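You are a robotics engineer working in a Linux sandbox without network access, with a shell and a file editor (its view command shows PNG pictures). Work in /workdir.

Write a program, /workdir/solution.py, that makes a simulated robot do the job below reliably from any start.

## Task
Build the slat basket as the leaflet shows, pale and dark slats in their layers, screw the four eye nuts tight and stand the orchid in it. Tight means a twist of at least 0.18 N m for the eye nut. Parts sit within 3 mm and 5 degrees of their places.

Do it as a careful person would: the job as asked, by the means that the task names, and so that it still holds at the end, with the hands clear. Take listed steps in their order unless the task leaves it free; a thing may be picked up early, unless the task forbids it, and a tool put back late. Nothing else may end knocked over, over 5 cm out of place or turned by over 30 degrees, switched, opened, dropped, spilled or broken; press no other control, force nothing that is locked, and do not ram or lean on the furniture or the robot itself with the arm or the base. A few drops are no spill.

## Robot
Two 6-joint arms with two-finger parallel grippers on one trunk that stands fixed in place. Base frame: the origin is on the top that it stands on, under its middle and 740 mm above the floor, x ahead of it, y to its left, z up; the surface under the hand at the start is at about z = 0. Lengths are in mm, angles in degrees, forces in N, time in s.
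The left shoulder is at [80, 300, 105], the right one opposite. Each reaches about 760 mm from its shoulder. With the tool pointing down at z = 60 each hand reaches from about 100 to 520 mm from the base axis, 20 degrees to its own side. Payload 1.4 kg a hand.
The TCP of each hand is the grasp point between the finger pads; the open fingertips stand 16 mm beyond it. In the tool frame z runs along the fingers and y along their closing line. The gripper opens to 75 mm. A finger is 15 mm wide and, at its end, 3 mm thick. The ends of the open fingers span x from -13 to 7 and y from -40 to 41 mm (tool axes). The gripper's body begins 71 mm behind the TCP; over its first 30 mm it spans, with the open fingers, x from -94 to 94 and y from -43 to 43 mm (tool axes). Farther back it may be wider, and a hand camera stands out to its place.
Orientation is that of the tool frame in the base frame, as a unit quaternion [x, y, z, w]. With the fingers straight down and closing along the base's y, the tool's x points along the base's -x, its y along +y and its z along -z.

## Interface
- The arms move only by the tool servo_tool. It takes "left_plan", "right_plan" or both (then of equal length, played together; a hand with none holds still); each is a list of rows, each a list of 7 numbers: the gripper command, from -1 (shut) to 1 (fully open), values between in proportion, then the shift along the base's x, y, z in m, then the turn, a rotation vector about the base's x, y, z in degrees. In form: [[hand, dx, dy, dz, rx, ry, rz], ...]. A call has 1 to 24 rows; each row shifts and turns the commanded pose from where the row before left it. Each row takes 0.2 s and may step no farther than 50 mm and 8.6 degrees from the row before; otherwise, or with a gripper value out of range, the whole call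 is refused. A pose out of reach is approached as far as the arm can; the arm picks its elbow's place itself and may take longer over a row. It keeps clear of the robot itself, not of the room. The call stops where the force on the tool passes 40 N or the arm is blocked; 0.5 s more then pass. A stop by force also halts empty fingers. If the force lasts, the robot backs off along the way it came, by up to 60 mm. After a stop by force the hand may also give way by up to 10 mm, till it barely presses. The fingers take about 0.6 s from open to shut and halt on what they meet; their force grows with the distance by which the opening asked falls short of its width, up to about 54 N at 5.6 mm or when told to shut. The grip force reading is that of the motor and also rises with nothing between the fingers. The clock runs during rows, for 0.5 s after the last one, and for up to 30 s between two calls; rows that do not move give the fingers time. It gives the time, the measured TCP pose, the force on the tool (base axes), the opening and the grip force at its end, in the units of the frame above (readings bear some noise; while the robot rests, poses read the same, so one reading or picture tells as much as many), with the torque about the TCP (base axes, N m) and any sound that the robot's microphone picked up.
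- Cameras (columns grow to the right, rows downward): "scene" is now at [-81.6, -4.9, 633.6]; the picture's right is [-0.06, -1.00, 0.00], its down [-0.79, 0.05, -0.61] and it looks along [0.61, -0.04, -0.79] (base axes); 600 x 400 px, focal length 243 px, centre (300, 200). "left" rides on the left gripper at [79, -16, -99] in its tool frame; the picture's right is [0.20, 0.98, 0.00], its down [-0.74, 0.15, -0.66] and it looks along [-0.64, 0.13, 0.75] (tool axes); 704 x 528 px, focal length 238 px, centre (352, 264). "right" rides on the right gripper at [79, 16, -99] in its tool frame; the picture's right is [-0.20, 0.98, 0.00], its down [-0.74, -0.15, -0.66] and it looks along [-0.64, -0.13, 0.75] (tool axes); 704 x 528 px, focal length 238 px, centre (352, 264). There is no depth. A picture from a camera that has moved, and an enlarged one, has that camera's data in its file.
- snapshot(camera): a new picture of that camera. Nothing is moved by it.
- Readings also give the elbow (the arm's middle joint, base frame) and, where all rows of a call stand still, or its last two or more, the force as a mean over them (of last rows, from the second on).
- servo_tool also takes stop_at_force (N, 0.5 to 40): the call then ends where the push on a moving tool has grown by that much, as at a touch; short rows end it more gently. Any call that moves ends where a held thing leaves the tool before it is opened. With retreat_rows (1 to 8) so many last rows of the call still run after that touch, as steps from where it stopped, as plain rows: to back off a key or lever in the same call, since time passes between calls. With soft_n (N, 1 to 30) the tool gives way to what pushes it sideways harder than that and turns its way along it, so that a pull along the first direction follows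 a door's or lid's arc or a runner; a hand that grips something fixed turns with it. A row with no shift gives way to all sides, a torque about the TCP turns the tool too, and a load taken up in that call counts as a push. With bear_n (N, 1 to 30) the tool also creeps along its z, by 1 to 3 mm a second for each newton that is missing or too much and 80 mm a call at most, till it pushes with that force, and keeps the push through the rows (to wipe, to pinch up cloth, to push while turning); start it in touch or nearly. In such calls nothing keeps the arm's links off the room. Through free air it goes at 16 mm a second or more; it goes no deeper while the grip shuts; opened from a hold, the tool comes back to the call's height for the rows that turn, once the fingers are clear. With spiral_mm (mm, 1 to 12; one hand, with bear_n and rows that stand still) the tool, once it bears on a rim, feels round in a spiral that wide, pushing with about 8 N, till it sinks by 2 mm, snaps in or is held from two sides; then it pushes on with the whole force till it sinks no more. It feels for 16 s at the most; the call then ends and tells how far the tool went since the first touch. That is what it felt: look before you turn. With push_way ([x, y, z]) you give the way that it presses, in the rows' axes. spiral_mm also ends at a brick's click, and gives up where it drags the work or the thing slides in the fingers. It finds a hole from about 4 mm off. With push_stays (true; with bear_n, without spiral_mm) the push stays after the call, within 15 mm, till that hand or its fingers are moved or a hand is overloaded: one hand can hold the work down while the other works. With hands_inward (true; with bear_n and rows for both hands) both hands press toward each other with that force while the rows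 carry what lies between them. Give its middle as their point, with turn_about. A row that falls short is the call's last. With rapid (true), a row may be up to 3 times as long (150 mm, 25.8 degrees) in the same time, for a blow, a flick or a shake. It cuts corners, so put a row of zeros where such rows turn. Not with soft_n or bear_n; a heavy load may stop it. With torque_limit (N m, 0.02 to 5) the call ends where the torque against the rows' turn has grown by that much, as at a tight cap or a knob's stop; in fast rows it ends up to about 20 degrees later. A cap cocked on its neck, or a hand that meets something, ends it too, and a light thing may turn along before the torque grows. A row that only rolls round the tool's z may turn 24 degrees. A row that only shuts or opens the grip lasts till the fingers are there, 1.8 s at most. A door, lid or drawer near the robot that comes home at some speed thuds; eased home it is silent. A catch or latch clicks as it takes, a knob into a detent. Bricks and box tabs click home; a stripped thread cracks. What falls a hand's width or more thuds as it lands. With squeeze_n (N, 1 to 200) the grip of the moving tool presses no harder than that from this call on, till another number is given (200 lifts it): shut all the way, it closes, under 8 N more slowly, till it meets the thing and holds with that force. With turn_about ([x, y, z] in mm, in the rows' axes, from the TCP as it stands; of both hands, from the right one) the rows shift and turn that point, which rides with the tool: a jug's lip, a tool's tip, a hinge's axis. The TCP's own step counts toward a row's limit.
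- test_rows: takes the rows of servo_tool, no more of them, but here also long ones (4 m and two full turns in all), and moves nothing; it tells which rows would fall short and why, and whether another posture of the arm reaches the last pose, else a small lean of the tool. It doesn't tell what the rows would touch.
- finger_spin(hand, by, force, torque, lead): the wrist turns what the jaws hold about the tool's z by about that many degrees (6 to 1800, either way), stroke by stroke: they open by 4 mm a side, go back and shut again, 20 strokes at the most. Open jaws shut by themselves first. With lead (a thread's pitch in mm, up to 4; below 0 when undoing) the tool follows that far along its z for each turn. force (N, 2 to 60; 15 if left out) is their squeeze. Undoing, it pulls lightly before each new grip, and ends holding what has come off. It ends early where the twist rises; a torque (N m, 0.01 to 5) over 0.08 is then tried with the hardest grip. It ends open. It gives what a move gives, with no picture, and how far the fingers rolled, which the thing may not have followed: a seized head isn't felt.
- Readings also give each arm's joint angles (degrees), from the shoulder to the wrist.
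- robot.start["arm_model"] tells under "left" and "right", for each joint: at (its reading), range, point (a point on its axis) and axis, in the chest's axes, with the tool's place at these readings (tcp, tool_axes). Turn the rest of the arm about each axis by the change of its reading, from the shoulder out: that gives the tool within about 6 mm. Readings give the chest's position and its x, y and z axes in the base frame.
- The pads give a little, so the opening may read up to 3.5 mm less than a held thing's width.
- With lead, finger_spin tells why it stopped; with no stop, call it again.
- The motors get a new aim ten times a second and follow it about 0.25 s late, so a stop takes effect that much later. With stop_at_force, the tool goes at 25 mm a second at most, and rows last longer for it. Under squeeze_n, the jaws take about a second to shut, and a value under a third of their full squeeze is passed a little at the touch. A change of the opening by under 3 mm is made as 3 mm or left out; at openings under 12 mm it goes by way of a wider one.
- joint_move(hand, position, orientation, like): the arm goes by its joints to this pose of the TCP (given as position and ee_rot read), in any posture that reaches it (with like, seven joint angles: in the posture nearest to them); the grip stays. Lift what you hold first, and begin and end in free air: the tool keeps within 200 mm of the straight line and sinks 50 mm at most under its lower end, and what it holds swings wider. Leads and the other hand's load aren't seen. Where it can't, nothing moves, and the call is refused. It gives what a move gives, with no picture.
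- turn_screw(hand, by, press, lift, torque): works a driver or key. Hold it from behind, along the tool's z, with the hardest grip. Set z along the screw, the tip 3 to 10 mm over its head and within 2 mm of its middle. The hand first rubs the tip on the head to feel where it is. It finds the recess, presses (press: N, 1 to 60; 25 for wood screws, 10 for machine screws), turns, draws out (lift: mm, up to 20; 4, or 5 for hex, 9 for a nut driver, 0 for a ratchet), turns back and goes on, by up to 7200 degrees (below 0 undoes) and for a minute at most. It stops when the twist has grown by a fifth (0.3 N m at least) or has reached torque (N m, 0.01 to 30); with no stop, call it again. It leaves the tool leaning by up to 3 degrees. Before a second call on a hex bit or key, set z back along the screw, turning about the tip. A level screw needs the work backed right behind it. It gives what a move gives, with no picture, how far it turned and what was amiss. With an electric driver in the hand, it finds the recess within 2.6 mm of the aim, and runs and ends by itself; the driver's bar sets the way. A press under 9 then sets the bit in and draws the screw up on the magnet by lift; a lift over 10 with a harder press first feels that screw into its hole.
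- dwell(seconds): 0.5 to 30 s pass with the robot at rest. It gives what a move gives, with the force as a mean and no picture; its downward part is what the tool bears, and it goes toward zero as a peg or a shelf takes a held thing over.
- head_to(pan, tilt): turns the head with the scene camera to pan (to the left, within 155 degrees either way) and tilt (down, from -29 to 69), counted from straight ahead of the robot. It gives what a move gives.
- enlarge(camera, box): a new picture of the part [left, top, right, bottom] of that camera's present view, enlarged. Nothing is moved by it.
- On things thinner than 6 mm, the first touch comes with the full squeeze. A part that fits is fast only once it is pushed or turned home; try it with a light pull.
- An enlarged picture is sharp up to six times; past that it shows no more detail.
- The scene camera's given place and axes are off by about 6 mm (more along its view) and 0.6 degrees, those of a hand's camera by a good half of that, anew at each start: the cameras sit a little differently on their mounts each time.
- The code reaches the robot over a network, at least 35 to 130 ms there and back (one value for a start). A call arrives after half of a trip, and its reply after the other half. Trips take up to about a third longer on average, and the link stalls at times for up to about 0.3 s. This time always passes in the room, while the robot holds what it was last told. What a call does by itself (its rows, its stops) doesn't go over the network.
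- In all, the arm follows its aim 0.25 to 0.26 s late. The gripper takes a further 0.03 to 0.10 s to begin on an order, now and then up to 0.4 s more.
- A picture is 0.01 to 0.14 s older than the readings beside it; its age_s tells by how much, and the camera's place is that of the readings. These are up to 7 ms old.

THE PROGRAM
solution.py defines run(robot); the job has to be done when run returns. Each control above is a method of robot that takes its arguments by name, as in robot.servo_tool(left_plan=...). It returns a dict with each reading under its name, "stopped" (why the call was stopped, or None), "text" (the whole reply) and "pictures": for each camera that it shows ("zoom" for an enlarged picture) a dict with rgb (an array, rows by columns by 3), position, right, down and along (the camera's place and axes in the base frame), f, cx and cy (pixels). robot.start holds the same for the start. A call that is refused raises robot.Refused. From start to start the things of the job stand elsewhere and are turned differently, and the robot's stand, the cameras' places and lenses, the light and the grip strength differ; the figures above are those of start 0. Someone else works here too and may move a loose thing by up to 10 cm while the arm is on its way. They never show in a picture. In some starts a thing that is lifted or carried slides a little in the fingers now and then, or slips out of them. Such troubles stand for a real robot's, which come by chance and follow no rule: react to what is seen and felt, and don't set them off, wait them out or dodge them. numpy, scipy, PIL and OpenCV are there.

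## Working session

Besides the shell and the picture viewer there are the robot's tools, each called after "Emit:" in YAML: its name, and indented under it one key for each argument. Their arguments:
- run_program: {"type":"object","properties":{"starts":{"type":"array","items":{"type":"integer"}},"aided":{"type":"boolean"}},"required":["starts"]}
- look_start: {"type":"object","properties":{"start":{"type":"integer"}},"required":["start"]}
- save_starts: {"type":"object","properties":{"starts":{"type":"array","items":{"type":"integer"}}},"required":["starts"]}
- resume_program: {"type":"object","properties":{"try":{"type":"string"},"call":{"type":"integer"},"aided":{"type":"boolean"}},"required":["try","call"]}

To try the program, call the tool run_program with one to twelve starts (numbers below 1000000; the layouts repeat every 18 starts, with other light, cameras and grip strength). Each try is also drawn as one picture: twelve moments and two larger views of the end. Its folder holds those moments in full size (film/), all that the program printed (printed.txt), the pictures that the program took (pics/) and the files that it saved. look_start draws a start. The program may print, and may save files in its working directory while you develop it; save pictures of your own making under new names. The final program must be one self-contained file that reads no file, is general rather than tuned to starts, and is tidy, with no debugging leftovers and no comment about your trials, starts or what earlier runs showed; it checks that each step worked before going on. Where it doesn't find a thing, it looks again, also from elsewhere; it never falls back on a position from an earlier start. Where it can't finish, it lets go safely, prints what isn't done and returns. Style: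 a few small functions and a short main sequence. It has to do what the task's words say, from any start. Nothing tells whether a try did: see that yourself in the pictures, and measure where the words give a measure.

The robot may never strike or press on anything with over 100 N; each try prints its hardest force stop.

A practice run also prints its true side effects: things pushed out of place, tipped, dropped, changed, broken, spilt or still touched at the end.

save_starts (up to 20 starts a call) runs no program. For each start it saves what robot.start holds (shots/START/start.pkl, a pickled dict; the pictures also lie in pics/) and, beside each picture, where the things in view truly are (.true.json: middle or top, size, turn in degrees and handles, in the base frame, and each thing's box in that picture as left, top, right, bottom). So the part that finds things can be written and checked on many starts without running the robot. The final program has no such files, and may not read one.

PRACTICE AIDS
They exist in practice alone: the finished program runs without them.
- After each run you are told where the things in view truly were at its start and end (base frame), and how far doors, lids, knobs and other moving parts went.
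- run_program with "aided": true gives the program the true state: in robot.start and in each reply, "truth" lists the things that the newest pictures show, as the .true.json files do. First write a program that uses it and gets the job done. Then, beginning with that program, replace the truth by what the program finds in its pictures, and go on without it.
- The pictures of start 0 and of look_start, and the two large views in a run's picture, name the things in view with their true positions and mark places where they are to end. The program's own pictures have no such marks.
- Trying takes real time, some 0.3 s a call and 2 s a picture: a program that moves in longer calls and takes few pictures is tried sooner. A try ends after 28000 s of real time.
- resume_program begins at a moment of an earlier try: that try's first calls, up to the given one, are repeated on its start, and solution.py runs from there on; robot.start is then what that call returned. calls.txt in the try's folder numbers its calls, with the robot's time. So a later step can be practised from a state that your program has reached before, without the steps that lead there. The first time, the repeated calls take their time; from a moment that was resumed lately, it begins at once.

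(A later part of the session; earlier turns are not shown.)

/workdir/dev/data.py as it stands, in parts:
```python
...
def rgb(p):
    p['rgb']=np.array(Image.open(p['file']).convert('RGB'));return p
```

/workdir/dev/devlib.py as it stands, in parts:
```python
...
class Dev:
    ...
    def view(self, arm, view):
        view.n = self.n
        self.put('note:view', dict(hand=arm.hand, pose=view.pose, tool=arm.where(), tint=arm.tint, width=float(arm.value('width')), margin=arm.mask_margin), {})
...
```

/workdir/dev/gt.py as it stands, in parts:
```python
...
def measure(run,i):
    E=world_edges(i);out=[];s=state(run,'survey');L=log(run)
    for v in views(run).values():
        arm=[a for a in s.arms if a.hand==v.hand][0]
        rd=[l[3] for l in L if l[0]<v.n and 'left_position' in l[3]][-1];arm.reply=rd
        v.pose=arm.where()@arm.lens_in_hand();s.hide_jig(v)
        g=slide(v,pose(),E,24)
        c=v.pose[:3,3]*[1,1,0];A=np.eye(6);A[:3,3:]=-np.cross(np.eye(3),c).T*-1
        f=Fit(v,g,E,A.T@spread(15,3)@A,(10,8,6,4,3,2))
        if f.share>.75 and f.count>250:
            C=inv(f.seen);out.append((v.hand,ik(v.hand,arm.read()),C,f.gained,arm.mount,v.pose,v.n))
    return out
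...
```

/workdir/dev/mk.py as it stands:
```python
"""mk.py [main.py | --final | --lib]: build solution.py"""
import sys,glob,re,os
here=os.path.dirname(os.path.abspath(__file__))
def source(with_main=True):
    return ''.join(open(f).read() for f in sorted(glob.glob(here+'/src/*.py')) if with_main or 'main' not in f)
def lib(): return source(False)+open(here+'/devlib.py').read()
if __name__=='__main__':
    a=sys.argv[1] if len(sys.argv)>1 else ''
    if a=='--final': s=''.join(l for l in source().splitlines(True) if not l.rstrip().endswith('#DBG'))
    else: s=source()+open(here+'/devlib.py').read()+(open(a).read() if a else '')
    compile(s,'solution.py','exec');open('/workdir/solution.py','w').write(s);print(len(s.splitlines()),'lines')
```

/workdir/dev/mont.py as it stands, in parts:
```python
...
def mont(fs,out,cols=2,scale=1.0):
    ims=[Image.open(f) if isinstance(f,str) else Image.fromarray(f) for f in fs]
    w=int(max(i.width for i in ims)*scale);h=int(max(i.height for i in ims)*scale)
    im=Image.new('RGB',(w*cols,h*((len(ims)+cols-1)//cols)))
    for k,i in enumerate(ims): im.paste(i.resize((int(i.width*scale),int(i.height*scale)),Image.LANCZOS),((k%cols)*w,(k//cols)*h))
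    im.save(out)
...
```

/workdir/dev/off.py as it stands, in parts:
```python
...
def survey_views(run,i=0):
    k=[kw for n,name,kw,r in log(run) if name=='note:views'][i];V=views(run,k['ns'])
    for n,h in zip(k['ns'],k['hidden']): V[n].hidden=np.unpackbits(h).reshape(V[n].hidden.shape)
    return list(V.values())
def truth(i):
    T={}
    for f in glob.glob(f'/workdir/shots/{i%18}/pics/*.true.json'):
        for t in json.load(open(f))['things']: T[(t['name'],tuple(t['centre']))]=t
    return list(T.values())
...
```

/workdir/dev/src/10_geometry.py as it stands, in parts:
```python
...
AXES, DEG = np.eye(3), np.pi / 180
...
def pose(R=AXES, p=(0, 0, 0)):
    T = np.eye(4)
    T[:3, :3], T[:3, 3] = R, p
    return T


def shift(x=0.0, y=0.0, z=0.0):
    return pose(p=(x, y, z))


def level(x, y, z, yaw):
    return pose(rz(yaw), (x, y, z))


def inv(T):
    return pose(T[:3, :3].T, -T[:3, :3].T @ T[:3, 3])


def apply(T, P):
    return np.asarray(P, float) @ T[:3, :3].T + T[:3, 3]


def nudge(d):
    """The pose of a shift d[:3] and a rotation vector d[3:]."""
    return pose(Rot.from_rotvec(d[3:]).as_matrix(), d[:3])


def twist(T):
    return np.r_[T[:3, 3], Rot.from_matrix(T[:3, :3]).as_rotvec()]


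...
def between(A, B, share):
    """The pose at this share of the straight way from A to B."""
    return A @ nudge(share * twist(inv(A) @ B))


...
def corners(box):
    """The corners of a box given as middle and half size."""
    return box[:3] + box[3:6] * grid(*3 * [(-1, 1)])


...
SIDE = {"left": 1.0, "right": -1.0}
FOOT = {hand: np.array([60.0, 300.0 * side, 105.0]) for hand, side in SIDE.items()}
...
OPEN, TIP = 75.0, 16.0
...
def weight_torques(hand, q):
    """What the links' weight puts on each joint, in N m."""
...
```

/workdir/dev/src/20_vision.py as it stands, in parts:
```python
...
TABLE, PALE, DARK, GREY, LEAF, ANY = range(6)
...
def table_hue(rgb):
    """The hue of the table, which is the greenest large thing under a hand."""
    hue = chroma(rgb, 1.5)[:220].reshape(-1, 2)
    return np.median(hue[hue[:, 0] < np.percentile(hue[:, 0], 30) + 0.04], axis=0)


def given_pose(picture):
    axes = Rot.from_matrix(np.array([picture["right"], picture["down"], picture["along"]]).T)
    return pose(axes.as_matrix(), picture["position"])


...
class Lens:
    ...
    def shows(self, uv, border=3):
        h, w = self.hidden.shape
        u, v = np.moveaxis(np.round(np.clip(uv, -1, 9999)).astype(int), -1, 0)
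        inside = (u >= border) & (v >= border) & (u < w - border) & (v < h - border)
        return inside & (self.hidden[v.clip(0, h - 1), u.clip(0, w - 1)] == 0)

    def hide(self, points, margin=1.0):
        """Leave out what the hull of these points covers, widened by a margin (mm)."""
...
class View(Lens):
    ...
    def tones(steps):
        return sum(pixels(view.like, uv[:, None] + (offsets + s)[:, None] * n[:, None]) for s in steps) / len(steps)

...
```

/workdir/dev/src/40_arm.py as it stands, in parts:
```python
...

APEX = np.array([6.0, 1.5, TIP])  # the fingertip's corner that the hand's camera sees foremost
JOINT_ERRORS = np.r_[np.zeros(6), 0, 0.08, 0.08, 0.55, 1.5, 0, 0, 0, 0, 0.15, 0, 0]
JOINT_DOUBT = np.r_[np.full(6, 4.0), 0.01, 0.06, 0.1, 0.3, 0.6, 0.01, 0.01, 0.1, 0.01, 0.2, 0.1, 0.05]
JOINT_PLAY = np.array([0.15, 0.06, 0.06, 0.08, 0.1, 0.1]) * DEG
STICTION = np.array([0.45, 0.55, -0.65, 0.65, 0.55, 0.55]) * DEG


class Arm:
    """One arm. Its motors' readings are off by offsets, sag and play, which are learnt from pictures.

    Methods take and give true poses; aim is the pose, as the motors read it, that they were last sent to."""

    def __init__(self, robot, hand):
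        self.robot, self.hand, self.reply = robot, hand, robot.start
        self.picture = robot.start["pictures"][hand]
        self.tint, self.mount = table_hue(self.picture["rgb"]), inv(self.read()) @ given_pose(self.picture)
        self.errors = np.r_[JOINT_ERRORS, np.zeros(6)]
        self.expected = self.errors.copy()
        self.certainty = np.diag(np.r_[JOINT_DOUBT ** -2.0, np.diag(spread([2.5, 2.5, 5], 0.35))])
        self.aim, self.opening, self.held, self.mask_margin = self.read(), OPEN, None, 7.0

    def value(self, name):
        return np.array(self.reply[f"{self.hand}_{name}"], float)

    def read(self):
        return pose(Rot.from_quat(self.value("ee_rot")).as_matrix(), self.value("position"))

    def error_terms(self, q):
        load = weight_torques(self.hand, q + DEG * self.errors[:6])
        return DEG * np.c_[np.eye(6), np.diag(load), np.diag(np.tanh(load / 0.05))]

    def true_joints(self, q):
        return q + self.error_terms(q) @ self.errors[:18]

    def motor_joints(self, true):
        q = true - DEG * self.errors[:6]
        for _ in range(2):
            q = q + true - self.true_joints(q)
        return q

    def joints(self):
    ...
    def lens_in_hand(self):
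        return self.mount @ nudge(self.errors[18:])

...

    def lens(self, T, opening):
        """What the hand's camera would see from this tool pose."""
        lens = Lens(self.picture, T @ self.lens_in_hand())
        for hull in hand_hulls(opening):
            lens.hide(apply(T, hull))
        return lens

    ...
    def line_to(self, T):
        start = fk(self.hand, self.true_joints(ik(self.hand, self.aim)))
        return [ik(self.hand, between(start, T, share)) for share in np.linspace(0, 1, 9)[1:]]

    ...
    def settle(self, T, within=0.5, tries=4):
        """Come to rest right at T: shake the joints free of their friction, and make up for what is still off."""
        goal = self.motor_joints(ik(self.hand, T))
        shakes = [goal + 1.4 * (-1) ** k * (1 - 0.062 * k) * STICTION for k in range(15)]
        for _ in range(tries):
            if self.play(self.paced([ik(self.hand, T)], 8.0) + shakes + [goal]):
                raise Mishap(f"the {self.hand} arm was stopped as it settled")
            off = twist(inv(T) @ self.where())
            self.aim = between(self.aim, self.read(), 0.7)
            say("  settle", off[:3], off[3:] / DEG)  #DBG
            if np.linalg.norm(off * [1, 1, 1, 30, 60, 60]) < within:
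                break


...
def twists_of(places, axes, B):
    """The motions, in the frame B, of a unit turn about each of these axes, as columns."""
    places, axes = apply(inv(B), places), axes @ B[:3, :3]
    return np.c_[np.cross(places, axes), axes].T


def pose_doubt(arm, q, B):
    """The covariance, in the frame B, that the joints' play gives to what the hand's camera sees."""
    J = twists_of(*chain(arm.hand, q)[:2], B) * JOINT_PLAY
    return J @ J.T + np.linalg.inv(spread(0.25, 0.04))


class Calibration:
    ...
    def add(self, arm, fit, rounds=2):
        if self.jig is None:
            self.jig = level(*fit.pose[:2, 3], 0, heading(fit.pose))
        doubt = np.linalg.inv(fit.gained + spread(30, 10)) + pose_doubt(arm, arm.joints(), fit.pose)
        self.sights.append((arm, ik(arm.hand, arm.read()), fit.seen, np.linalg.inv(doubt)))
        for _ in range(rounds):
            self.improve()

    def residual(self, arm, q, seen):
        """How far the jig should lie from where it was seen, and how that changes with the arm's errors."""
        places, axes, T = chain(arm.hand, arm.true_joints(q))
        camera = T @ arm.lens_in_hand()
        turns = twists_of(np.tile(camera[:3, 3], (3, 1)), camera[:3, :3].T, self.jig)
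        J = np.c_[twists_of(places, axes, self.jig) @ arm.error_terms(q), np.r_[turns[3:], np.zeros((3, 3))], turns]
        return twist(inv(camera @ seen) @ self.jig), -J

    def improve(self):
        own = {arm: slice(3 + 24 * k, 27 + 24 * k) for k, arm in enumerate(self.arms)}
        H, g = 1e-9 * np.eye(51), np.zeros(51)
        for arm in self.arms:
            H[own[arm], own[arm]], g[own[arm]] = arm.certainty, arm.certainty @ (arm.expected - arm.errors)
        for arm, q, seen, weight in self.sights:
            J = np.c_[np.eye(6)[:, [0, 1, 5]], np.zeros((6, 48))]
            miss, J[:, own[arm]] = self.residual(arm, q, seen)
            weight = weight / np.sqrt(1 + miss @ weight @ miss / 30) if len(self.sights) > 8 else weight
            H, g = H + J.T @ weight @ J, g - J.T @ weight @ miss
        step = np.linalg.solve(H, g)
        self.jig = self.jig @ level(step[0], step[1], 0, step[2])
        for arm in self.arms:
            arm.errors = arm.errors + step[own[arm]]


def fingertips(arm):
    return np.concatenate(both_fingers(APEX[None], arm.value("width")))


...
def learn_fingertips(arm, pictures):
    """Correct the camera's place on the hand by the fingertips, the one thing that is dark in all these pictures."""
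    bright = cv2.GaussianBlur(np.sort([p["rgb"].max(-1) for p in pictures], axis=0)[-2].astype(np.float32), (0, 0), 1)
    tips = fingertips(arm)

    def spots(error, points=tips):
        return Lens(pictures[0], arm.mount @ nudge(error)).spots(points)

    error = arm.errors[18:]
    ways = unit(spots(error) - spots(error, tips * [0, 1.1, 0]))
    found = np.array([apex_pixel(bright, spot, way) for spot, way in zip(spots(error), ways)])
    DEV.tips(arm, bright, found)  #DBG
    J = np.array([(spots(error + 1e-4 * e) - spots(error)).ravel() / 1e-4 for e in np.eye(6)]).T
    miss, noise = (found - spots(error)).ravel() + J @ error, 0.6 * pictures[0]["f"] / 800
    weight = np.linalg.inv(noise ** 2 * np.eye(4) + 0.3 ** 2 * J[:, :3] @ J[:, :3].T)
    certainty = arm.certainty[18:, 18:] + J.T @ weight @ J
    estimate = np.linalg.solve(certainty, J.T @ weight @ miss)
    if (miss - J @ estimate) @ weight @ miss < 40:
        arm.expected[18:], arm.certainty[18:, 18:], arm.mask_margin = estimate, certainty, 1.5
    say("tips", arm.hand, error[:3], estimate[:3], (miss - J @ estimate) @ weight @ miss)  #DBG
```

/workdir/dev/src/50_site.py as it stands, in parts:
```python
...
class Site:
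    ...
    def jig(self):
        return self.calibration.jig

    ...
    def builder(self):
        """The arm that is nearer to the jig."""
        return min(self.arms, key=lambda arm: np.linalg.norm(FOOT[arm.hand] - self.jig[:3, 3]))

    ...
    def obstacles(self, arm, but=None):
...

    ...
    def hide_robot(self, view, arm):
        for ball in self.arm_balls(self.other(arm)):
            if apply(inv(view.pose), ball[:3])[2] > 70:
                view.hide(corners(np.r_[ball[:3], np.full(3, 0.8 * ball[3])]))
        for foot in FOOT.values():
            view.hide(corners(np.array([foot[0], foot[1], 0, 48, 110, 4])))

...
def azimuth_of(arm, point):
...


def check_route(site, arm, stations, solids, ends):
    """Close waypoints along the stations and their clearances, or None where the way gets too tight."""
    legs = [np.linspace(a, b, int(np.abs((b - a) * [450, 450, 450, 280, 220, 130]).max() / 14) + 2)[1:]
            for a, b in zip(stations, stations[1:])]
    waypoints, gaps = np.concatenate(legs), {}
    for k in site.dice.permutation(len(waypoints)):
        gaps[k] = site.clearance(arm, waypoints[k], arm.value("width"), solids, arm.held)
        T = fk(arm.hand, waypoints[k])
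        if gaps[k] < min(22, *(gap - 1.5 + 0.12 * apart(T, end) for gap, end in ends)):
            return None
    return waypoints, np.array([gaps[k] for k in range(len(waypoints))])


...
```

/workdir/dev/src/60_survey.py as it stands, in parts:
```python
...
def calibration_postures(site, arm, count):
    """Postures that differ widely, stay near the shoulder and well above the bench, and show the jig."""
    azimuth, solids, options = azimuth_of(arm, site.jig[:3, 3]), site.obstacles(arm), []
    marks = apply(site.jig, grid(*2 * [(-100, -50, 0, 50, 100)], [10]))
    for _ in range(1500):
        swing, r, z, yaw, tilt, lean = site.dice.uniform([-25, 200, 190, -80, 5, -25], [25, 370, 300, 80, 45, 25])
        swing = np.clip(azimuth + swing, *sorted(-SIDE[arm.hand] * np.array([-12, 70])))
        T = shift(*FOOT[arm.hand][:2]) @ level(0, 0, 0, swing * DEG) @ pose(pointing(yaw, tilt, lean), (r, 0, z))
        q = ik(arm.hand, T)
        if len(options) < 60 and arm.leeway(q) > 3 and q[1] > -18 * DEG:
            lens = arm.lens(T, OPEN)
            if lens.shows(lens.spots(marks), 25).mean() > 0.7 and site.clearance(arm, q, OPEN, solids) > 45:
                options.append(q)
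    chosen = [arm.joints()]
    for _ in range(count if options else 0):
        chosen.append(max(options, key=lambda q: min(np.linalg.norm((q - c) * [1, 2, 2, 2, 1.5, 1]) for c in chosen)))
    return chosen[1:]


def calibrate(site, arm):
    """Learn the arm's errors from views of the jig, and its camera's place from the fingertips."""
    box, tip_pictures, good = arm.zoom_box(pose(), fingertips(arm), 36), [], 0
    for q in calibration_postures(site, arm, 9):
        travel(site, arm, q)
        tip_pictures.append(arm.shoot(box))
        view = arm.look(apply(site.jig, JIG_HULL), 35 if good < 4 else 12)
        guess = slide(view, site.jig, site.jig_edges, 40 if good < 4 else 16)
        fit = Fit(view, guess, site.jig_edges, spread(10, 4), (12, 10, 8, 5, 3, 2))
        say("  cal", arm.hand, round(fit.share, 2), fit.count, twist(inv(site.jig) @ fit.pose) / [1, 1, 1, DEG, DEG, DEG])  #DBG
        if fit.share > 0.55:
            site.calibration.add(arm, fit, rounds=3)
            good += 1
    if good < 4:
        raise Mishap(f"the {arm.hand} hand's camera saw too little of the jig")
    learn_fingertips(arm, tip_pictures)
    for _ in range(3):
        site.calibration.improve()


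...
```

```bash
cd /workdir/dev; python3 - <<'E'
import re
def sub(f,a,b,n=1):
    s=open('src/'+f).read();assert s.count(a)>=1,(f,a);open('src/'+f,'w').write(s.replace(a,b) if n==0 else s.replace(a,b,n))
s=open('src/40_arm.py').read()
i=s.index('APEX =');j=s.index('    def lens(self, T, opening)')
s=s[:i]+'''APEX = np.array([6.0, 1.5, TIP])  # the fingertip's corner that the hand's camera sees foremost
JOINTS, STAND, CAMERA = slice(0, 18), slice(18, 24), slice(24, 30)
USUAL_ERRORS = np.r_[np.zeros(6), 0, 0.08, 0.08, 0.55, 1.5, 0, 0, 0, 0, 0.15, 0, 0, np.zeros(12)]
ERROR_RANGES = np.r_[0.7, 1.2, 1.2, 4, 3, 4,  # the joints' offsets
                     0.01, 0.06, 0.1, 0.3, 0.6, 0.01,  # their sag for each N m
                     0.01, 0.1, 0.01, 0.2, 0.1, 0.05,  # their play toward the load
                     20, 6, 4, DEG, DEG, 1e-4,  # the foot's shift and lean
                     2.5, 2.5, 5, 0.35 * DEG, 0.35 * DEG, 0.35 * DEG]  # the camera's place on the hand
JOINT_PLAY = np.array([0.15, 0.06, 0.06, 0.08, 0.1, 0.1]) * DEG
STICTION = np.array([0.45, 0.55, -0.65, 0.65, 0.55, 0.55]) * DEG


class Arm:
    """One arm. Its motors' readings are off by errors that are learnt from pictures.

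    Methods take and give true poses; aim is the pose, as the motors read it, that they were last sent to."""

    def __init__(self, robot, hand):
        self.robot, self.hand, self.reply = robot, hand, robot.start
        self.picture = robot.start["pictures"][hand]
        self.tint, self.mount = table_hue(self.picture["rgb"]), inv(self.read()) @ given_pose(self.picture)
        self.expected, self.certainty = USUAL_ERRORS.copy(), np.diag(ERROR_RANGES ** -2.0)
        self.aim, self.opening, self.held, self.mask_margin = self.read(), OPEN, None, 7.0
        self.set_errors(USUAL_ERRORS)

    def set_errors(self, errors):
        self.errors, self.foot = errors, FOOT[self.hand] + errors[STAND][:3]
        self.stand = shift(*FOOT[self.hand]) @ nudge(errors[STAND]) @ shift(*-FOOT[self.hand])
        self.camera = self.mount @ nudge(errors[CAMERA])

    def value(self, name):
        return np.array(self.reply[f"{self.hand}_{name}"], float)

    def read(self):
        return pose(Rot.from_quat(self.value("ee_rot")).as_matrix(), self.value("position"))

    def error_terms(self, q):
        load = weight_torques(self.hand, q + DEG * self.errors[:6])
        return DEG * np.c_[np.eye(6), np.diag(load), np.diag(np.tanh(load / 0.05))]

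    def true_joints(self, q):
        return q + self.error_terms(q) @ self.errors[JOINTS]

    def motor_joints(self, true):
        q = true - DEG * self.errors[:6]
        for _ in range(2):
            q = q + true - self.true_joints(q)
        return q

    def chain(self, q):
        places, axes, T = chain(self.hand, q)
        return apply(self.stand, places), axes @ self.stand[:3, :3].T, self.stand @ T

    def fk(self, q):
        return self.stand @ fk(self.hand, q)

    def ik(self, T):
        return ik(self.hand, inv(self.stand) @ T)

    def joints(self):
        return self.true_joints(ik(self.hand, self.read()))

    def where(self):
        return self.fk(self.joints())

    def leeway(self, q):
        return min(leeway(q), leeway(q - DEG * self.errors[:6]))

'''+s[j:]
s=s.replace('lens_in_hand()','camera')
s=s.replace('''fk(self.hand, self.true_joints(ik(self.hand, self.aim)))
        return [ik(self.hand, between(''','''self.fk(self.true_joints(ik(self.hand, self.aim)))
        return [self.ik(between(''').replace('ik(self.hand, T)','self.ik(T)')
s=s.replace('''    J = twists_of(*chain(arm.hand, q)[:2], B)''','''    J = twists_of(*arm.chain(q)[:2], B)''')
i=s.index('    def residual(');j=s.index('def fingertips(')
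s=s[:i]+'''    def residual(self, arm, q, seen):
        """How far the jig should lie from where it was seen, and how that changes with the arm's errors."""
        places, axes, T = arm.chain(arm.true_joints(q))
        camera = T @ arm.camera
        J = np.c_[twists_of(places, axes, self.jig) @ arm.error_terms(q),
                  motions_of(shift(*arm.foot), self.jig), motions_of(camera, self.jig)]
        return twist(inv(camera @ seen) @ self.jig), -J

    def improve(self):
        own = {arm: slice(3 + 30 * k, 33 + 30 * k) for k, arm in enumerate(self.arms)}
        H, g = 1e-9 * np.eye(63), np.zeros(63)
        for arm in self.arms:
            H[own[arm], own[arm]], g[own[arm]] = arm.certainty, arm.certainty @ (arm.expected - arm.errors)
        for arm, q, seen, weight in self.sights:
            J = np.c_[np.eye(6)[:, [0, 1, 5]], np.zeros((6, 60))]
            miss, J[:, own[arm]] = self.residual(arm, q, seen)
            weight = weight / np.sqrt(1 + miss @ weight @ miss / 30)
            H, g = H + J.T @ weight @ J, g - J.T @ weight @ miss
        step = np.linalg.solve(H, g)
        self.jig = self.jig @ level(step[0], step[1], 0, step[2])
        for arm in self.arms:
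            arm.set_errors(arm.errors + step[own[arm]])


'''+s[j:]
s=s.replace('''def pose_doubt(''','''def motions_of(T, B):
    """The motions, in the frame B, of unit shifts along and turns about the axes of T, as columns."""
    turns = twists_of(np.tile(T[:3, 3], (3, 1)), T[:3, :3].T, B)
    return np.c_[np.r_[turns[3:], np.zeros((3, 3))], turns]


def pose_doubt(''')
s=s.replace('arm.errors[18:]','arm.errors[CAMERA]').replace('[18:, 18:]','[CAMERA, CAMERA]').replace('expected[18:]','expected[CAMERA]')
open('src/40_arm.py','w').write(s)
for f in ('50_site.py','60_survey.py'):
    s=open('src/'+f).read()
    s=s.replace('chain(arm.hand, ','arm.chain(').replace('fk(arm.hand, ','arm.fk(').replace('ik(arm.hand, ','arm.ik(').replace('FOOT[arm.hand]','arm.foot')
    open('src/'+f,'w').write(s)
sub('50_site.py','''        for foot in FOOT.values():
            view.hide(corners(np.array([foot[0], foot[1], 0, 48, 110, 4])))''','''        for each in self.arms:
            view.hide(corners(np.r_[each.foot[:2], 0, 55, 118, 4]))''')
sub('60_survey.py','''    azimuth, solids, options = azimuth_of(arm, site.jig[:3, 3]), site.obstacles(arm), []
''','''    solids, options = site.obstacles(arm), []
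''')
sub('60_survey.py','''uniform([-25, 200, 190, -80, 5, -25], [25, 370, 300, 80, 45, 25])
        swing = np.clip(azimuth + swing, *sorted(-SIDE[arm.hand] * np.array([-12, 70])))
        T = shift(*arm.foot[:2]) @ level(0, 0, 0, swing * DEG) @''','''uniform([-8, 200, 190, -80, 5, -25], [75, 370, 300, 80, 45, 25])
        T = level(*arm.foot[:2], 0, -SIDE[arm.hand] * swing * DEG) @''')
sub('60_survey.py','len(options) < 60','len(options) < 90')
sub('60_survey.py','(q - c) * [1, 2, 2, 2, 1.5, 1]','(q - c) * [2.5, 2, 2, 2, 1.5, 1]')
sub('60_survey.py','calibration_postures(site, arm, 9)','calibration_postures(site, arm, 11)')
sub('60_survey.py','35 if good < 4 else 12','35 if good < 5 else 12');sub('60_survey.py','40 if good < 4','40 if good < 5')
E
sed -i 's/arm.lens_in_hand()/arm.camera/' gt.py; python3 mk.py m1.py
cat > /tmp/t.py <<'E'
from off import *
ims=[]
for run,i in (('010_start0',0),('011_start4',4),('011_start2',2),('011_start7',7)):
    o=[t for t in truth(i) if 'orchid' in t['name']][0];c=np.r_[o['centre'][:2],60];best=[]
    for v in survey_views(run):
        if v.hand=='right' and v.shows(v.spots(c[None]),60)[0]: best.append((v.f/np.linalg.norm(v.pose[:3,3]-c),v))
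    for _,v in sorted(best,key=lambda b:-b[0])[:2]:
        u,w=v.spots(c[None])[0].astype(int);sl=np.s_[max(w-90,0):w+90,max(u-60,0):u+60]
        ims.append(cv2.resize(v.rgb[sl].astype(np.uint8),None,fx=2,fy=2));ims.append(cv2.resize((255*np.dstack([v.tones[GREY],v.tones[LEAF],v.tones[DARK]+v.tones[PALE]])[sl]).astype(np.uint8),None,fx=2,fy=2))
mont(ims,'/tmp/a.png',8,1)
E
PYTHONPATH=. python3 /tmp/t.py
```

```text
1201 linesTraceback (most recent call last):
  File "/tmp/t.py", line 1, in <module>
    from off import *
  File "/workdir/dev/off.py", line 5, in <module>
    exec(mk.lib())
    ~~~~^^^^^^^^^^
  File "<string>", line 7, in <module>
ModuleNotFoundError: No module named 'cv2'
```

View /tmp/a.png

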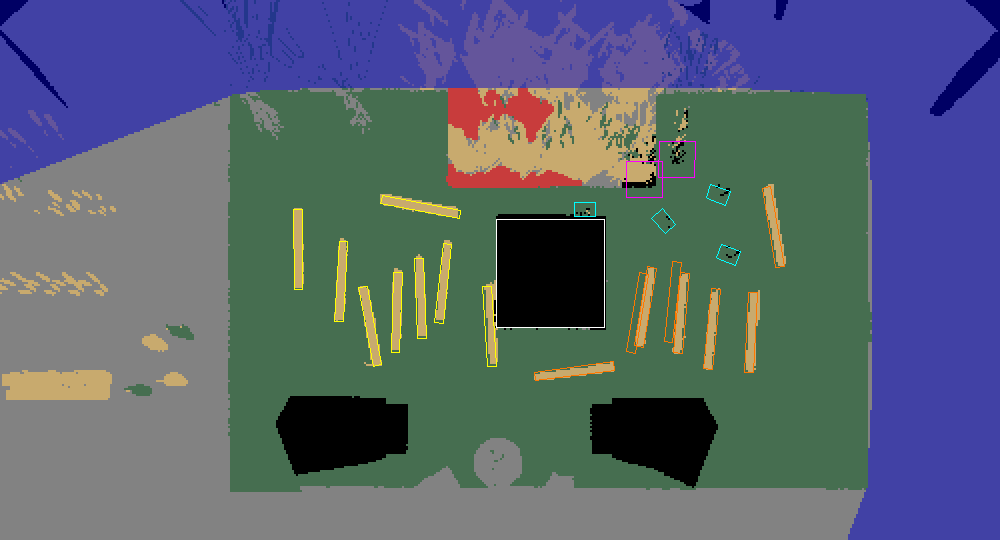

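Emit:
run_program:
  starts: [0,7,2,4,13,8]

```text
start 0: the program ran to its end; ended at 187 s after 140 calls; force stops 0; side effects: none; picture: runs/012_start0/film.png
truly, at the start (base frame, mm): pale slat middle [278.0, 14.0, 7.0], turned 4.0 degrees; pale slat middle [362.0, 109.0, 7.0], turned -6.0 degrees; pale slat middle [331.0, 155.0, 7.0], turned 2.0 degrees; pale slat middle [302.0, 203.0, 7.0], turned 179.0 degrees; dark slat middle [182.0, -151.0, 7.0], turned -82.0 degrees; dark slat middle [311.0, -293.0, 7.0], turned -9.0 degrees; dark slat middle [298.0, -364.0, 7.0], turned -5.0 degrees; dark slat middle [266.0, -424.0, 7.0], turned -5.0 degrees; pale slat middle [270.0, 254.0, 7.0], turned 10.0 degrees; pale slat middle [363.0, 314.0, 7.0], turned -3.0 degrees; pale slat middle [426.0, 399.0, 7.0], turned 1.0 degrees; pale slat middle [511.0, 158.0, 7.0], turned -101.0 degrees; dark slat middle [262.0, -506.0, 7.0], turned 178.0 degrees; dark slat middle [472.0, -551.0, 7.0], turned 10.0 degrees; basket orchid middle [612.0, -359.0, 72.0], turned -1.0 degrees; eye nut middle [539.0, -442.0, 7.0], turned 162.0 degrees
truly, at the end (base frame, mm): pale slat middle [278.0, 14.0, 7.0], turned 4.0 degrees; pale slat middle [362.0, 109.0, 7.0], turned -6.0 degrees; pale slat middle [331.0, 155.0, 7.0], turned 2.0 degrees; pale slat middle [302.0, 203.0, 7.0], turned 179.0 degrees; dark slat middle [182.0, -151.0, 7.0], turned -82.0 degrees; dark slat middle [311.0, -293.0, 7.0], turned -9.0 degrees; dark slat middle [298.0, -364.0, 7.0], turned -5.0 degrees; dark slat middle [266.0, -424.0, 7.0], turned -5.0 degrees; pale slat middle [270.0, 254.0, 7.0], turned 10.0 degrees; pale slat middle [363.0, 314.0, 7.0], turned -3.0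 degrees; pale slat middle [426.0, 399.0, 7.0], turned 1.0 degrees; pale slat middle [511.0, 158.0, 7.0], turned -101.0 degrees; dark slat middle [262.0, -506.0, 7.0], turned 178.0 degrees; dark slat middle [472.0, -551.0, 7.0], turned 10.0 degrees; basket orchid middle [612.0, -359.0, 72.0], turned -1.0 degrees; eye nut middle [539.0, -442.0, 7.0], turned 162.0 degrees
[8, 6, 4, 1]

start 7: the program ran to its end; ended at 157 s after 124 calls; force stops 0; side effects: none; picture: runs/012_start7/film.png
truly, at the start (base frame, mm): pale slat middle [333.0, 337.0, 7.0], turned -161.0 degrees; pale slat middle [303.0, 410.0, 7.0], turned -5.0 degrees; pale slat middle [306.0, 465.0, 7.0], turned -2.0 degrees; pale slat middle [323.0, 505.0, 7.0], turned -1.0 degrees; dark slat middle [264.0, 43.0, 7.0], turned -170.0 degrees; dark slat middle [305.0, -22.0, 7.0], turned 3.0 degrees; dark slat middle [311.0, -67.0, 7.0], turned 1.0 degrees; dark slat middle [320.0, -128.0, 7.0], turned 177.0 degrees; pale slat middle [188.0, 582.0, 7.0], turned -13.0 degrees; pale slat middle [164.0, 695.0, 7.0], turned -16.0 degrees; pale slat middle [492.0, 601.0, 7.0], turned 137.0 degrees; pale slat middle [471.0, 380.0, 7.0], turned -71.0 degrees; dark slat middle [164.0, -139.0, 7.0], turned 74.0 degrees; dark slat middle [443.0, -38.0, 7.0], turned -94.0 degrees; basket orchid middle [353.0, -289.0, 72.0], turned 89.0 degrees; eye nut middle [387.0, -171.0, 7.0], turned 160.0 degrees
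truly, at the end (base frame, mm): pale slat middle [333.0, 337.0, 7.0], turned -161.0 degrees; pale slat middle [303.0, 410.0, 7.0], turned -5.0 degrees; pale slat middle [306.0, 465.0, 7.0], turned -2.0 degrees; pale slat middle [323.0, 505.0, 7.0], turned -1.0 degrees; dark slat middle [264.0, 43.0, 7.0], turned -170.0 degrees; dark slat middle [305.0, -22.0, 7.0], turned 3.0 degrees; dark slat middle [311.0, -67.0, 7.0], turned 1.0 degrees; dark slat middle [320.0, -128.0, 7.0], turned 177.0 degrees; pale slat middle [188.0, 582.0, 7.0], turned -13.0 degrees; pale slat middle [164.0, 695.0, 7.0], turned -16.0 degrees; pale slat middle [492.0, 601.0, 7.0], turned 137.0 degrees; pale slat middle [471.0, 380.0, 7.0], turned -71.0 degrees; dark slat middle [164.0, -139.0, 7.0], turned 74.0 degrees; dark slat middle [443.0, -38.0, 7.0], turned -94.0 degrees; basket orchid middle [353.0, -289.0, 72.0], turned 89.0 degrees; eye nut middle [387.0, -171.0, 7.0], turned 160.0 degrees
[8, 6, 5, 1]

start 2: the program ran to its end; ended at 186 s after 140 calls; force stops 0; side effects: none; picture: runs/012_start2/film.png
truly, at the start (base frame, mm): pale slat middle [311.0, -17.0, 7.0], turned 0.0 degrees; pale slat middle [282.0, 68.0, 7.0], turned 2.0 degrees; pale slat middle [307.0, 105.0, 7.0], turned 0.0 degrees; pale slat middle [307.0, 359.0, 7.0], turned 40.0 degrees; dark slat middle [266.0, -298.0, 7.0], turned -9.0 degrees; dark slat middle [310.0, -368.0, 7.0], turned 3.0 degrees; dark slat middle [348.0, -418.0, 7.0], turned 3.0 degrees; dark slat middle [343.0, -468.0, 7.0], turned 1.0 degrees; pale slat middle [267.0, 193.0, 7.0], turned -13.0 degrees; pale slat middle [239.0, 261.0, 7.0], turned -3.0 degrees; pale slat middle [421.0, 97.0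, 7.0], turned -92.0 degrees; pale slat middle [473.0, 99.0, 7.0], turned -98.0 degrees; dark slat middle [295.0, -511.0, 7.0], turned -3.0 degrees; dark slat middle [594.0, -549.0, 7.0], turned 93.0 degrees; basket orchid middle [492.0, -514.0, 72.0], turned -10.0 degrees; eye nut middle [404.0, -284.0, 7.0], turned 96.0 degrees
truly, at the end (base frame, mm): pale slat middle [311.0, -17.0, 7.0], turned 0.0 degrees; pale slat middle [282.0, 68.0, 7.0], turned 2.0 degrees; pale slat middle [307.0, 105.0, 7.0], turned 0.0 degrees; pale slat middle [307.0, 359.0, 7.0], turned 40.0 degrees; dark slat middle [266.0, -298.0, 7.0], turned -9.0 degrees; dark slat middle [310.0, -368.0, 7.0], turned 3.0 degrees; dark slat middle [348.0, -418.0, 7.0], turned 3.0 degrees; dark slat middle [343.0, -468.0, 7.0], turned 1.0 degrees; pale slat middle [267.0, 193.0, 7.0], turned -13.0 degrees; pale slat middle [239.0, 261.0, 7.0], turned -3.0 degrees; pale slat middle [421.0, 97.0, 7.0], turned -92.0 degrees; pale slat middle [473.0, 99.0, 7.0], turned -98.0 degrees; dark slat middle [295.0, -511.0, 7.0], turned -3.0 degrees; dark slat middle [594.0, -549.0, 7.0], turned 93.0 degrees; basket orchid middle [492.0, -514.0, 72.0], turned -10.0 degrees; eye nut middle [247.0, -139.0, 7.0], turned -81.0 degrees
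[8, 6, 5, 3]

start 4: the program ran to its end; ended at 182 s after 140 calls; force stops 0; side effects: none; picture: runs/012_start4/film.png
truly, at the start (base frame, mm): pale slat middle [287.0, -42.0, 7.0], turned 0.0 degrees; pale slat middle [208.0, 16.0, 7.0], turned 5.0 degrees; pale slat middle [444.0, 165.0, 7.0], turned 101.0 degrees; pale slat middle [299.0, 98.0, 7.0], turned -3.0 degrees; dark slat middle [282.0, -328.0, 7.0], turned -9.0 degrees; dark slat middle [271.0, -394.0, 7.0], turned -5.0 degrees; dark slat middle [301.0, -444.0, 7.0], turned 2.0 degrees; dark slat middle [260.0, -506.0, 7.0], turned 1.0 degrees; pale slat middle [323.0, 184.0, 7.0], turned -16.0 degrees; pale slat middle [118.0, 137.0, 7.0], turned -21.0 degrees; pale slat middle [353.0, -87.0, 7.0], turned -1.0 degrees; pale slat middle [508.0, 66.0, 7.0], turned -83.0 degrees; dark slat middle [206.0, -655.0, 7.0], turned -64.0 degrees; dark slat middle [424.0, -494.0, 7.0], turned 100.0 degrees; basket orchid middle [566.0, -604.0, 72.0], turned -79.0 degrees; eye nut middle [406.0, -678.0, 7.0], turned -16.0 degrees
truly, at the end (base frame, mm): pale slat middle [287.0, -42.0, 7.0], turned 0.0 degrees; pale slat middle [208.0, 16.0, 7.0], turned 5.0 degrees; pale slat middle [444.0, 165.0, 7.0], turned 101.0 degrees; pale slat middle [299.0, 98.0, 7.0], turned -3.0 degrees; dark slat middle [282.0, -328.0, 7.0], turned -9.0 degrees; dark slat middle [271.0, -394.0, 7.0], turned -5.0 degrees; dark slat middle [301.0, -444.0, 7.0], turned 2.0 degrees; dark slat middle [260.0, -506.0, 7.0], turned 1.0 degrees; pale slat middle [323.0, 184.0, 7.0], turned -16.0 degrees; pale slat middle [118.0, 137.0, 7.0], turned -21.0 degrees; pale slat middle [353.0, -87.0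, 7.0], turned -1.0 degrees; pale slat middle [508.0, 66.0, 7.0], turned -83.0 degrees; dark slat middle [206.0, -655.0, 7.0], turned -64.0 degrees; dark slat middle [424.0, -494.0, 7.0], turned 100.0 degrees; basket orchid middle [566.0, -604.0, 72.0], turned -79.0 degrees; eye nut middle [406.0, -678.0, 7.0], turned -16.0 degrees
[8, 6, 5, 1]

start 13: the program ran to its end; ended at 181 s after 140 calls; force stops 0; side effects: none; picture: runs/012_start13/film.png
truly, at the start (base frame, mm): pale slat middle [505.0, -135.0, 7.0], turned 103.0 degrees; pale slat middle [132.0, -89.0, 7.0], turned 16.0 degrees; pale slat middle [344.0, 56.0, 7.0], turned 19.0 degrees; pale slat middle [375.0, 279.0, 7.0], turned 19.0 degrees; dark slat middle [211.0, -251.0, 7.0], turned -103.0 degrees; dark slat middle [304.0, -397.0, 7.0], turned 58.0 degrees; dark slat middle [240.0, -656.0, 7.0], turned -146.0 degrees; dark slat middle [318.0, -523.0, 7.0], turned -6.0 degrees; pale slat middle [222.0, 155.0, 7.0], turned 16.0 degrees; pale slat middle [457.0, 216.0, 7.0], turned -2.0 degrees; pale slat middle [466.0, 98.0, 7.0], turned 97.0 degrees; pale slat middle [536.0, 101.0, 7.0], turned -88.0 degrees; dark slat middle [323.0, -565.0, 7.0], turned 0.0 degrees; dark slat middle [514.0, -374.0, 7.0], turned -84.0 degrees; basket orchid middle [610.0, -476.0, 72.0], turned -7.0 degrees; eye nut middle [576.0, -581.0, 7.0], turned -1.0 degrees
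truly, at the end (base frame, mm): pale slat middle [505.0, -135.0, 7.0], turned 103.0 degrees; pale slat middle [132.0, -89.0, 7.0], turned 16.0 degrees; pale slat middle [344.0, 56.0, 7.0], turned 19.0 degrees; pale slat middle [375.0, 279.0, 7.0], turned 19.0 degrees; dark slat middle [211.0, -251.0, 7.0], turned -103.0 degrees; dark slat middle [304.0, -397.0, 7.0], turned 58.0 degrees; dark slat middle [240.0, -656.0, 7.0], turned -146.0 degrees; dark slat middle [318.0, -523.0, 7.0], turned -6.0 degrees; pale slat middle [222.0, 155.0, 7.0], turned 16.0 degrees; pale slat middle [457.0, 216.0, 7.0], turned -2.0 degrees; pale slat middle [466.0, 98.0, 7.0], turned 97.0 degrees; pale slat middle [536.0, 101.0, 7.0], turned -88.0 degrees; dark slat middle [323.0, -565.0, 7.0], turned 0.0 degrees; dark slat middle [514.0, -374.0, 7.0], turned -84.0 degrees; basket orchid middle [610.0, -476.0, 72.0], turned -7.0 degrees; eye nut middle [576.0, -581.0, 7.0], turned -1.0 degrees
[8, 6, 6, 1]

start 8: the program ran to its end; ended at 176 s after 140 calls; force stops 0; side effects: none; picture: runs/012_start8/film.png
truly, at the start (base frame, mm): pale slat middle [202.0, -106.0, 7.0], turned 92.0 degrees; pale slat middle [333.0, 34.0, 7.0], turned 0.0 degrees; pale slat middle [331.0, 116.0, 7.0], turned -148.0 degrees; pale slat middle [319.0, 212.0, 7.0], turned -175.0 degrees; dark slat middle [587.0, -371.0, 7.0], turned -178.0 degrees; dark slat middle [270.0, -317.0, 7.0], turned 6.0 degrees; dark slat middle [316.0, -253.0, 7.0], turned -3.0 degrees; dark slat middle [411.0, -573.0, 7.0], turned -53.0 degrees; pale slat middle [328.0, 286.0, 7.0], turned -2.0 degrees; pale slat middle [420.0, 427.0, 7.0], turned 111.0 degrees; pale slat middle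 [446.0, 143.0, 7.0], turned -89.0 degrees; pale slat middle [491.0, 159.0, 7.0], turned -98.0 degrees; dark slat middle [253.0, -406.0, 7.0], turned -1.0 degrees; dark slat middle [447.0, -319.0, 7.0], turned -104.0 degrees; basket orchid middle [216.0, -581.0, 72.0], turned -156.0 degrees; eye nut middle [451.0, -458.0, 7.0], turned 32.0 degrees
truly, at the end (base frame, mm): pale slat middle [202.0, -106.0, 7.0], turned 92.0 degrees; pale slat middle [333.0, 34.0, 7.0], turned 0.0 degrees; pale slat middle [331.0, 116.0, 7.0], turned -148.0 degrees; pale slat middle [319.0, 212.0, 7.0], turned -175.0 degrees; dark slat middle [587.0, -371.0, 7.0], turned -178.0 degrees; dark slat middle [270.0, -317.0, 7.0], turned 6.0 degrees; dark slat middle [316.0, -253.0, 7.0], turned -3.0 degrees; dark slat middle [411.0, -573.0, 7.0], turned -53.0 degrees; pale slat middle [328.0, 286.0, 7.0], turned -2.0 degrees; pale slat middle [420.0, 427.0, 7.0], turned 111.0 degrees; pale slat middle [446.0, 143.0, 7.0], turned -89.0 degrees; pale slat middle [491.0, 159.0, 7.0], turned -98.0 degrees; dark slat middle [253.0, -406.0, 7.0], turned -1.0 degrees; dark slat middle [447.0, -319.0, 7.0], turned -104.0 degrees; basket orchid middle [216.0, -581.0, 72.0], turned -156.0 degrees; eye nut middle [451.0, -458.0, 7.0], turned 32.0 degrees
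[8, 6, 4, 1]
```

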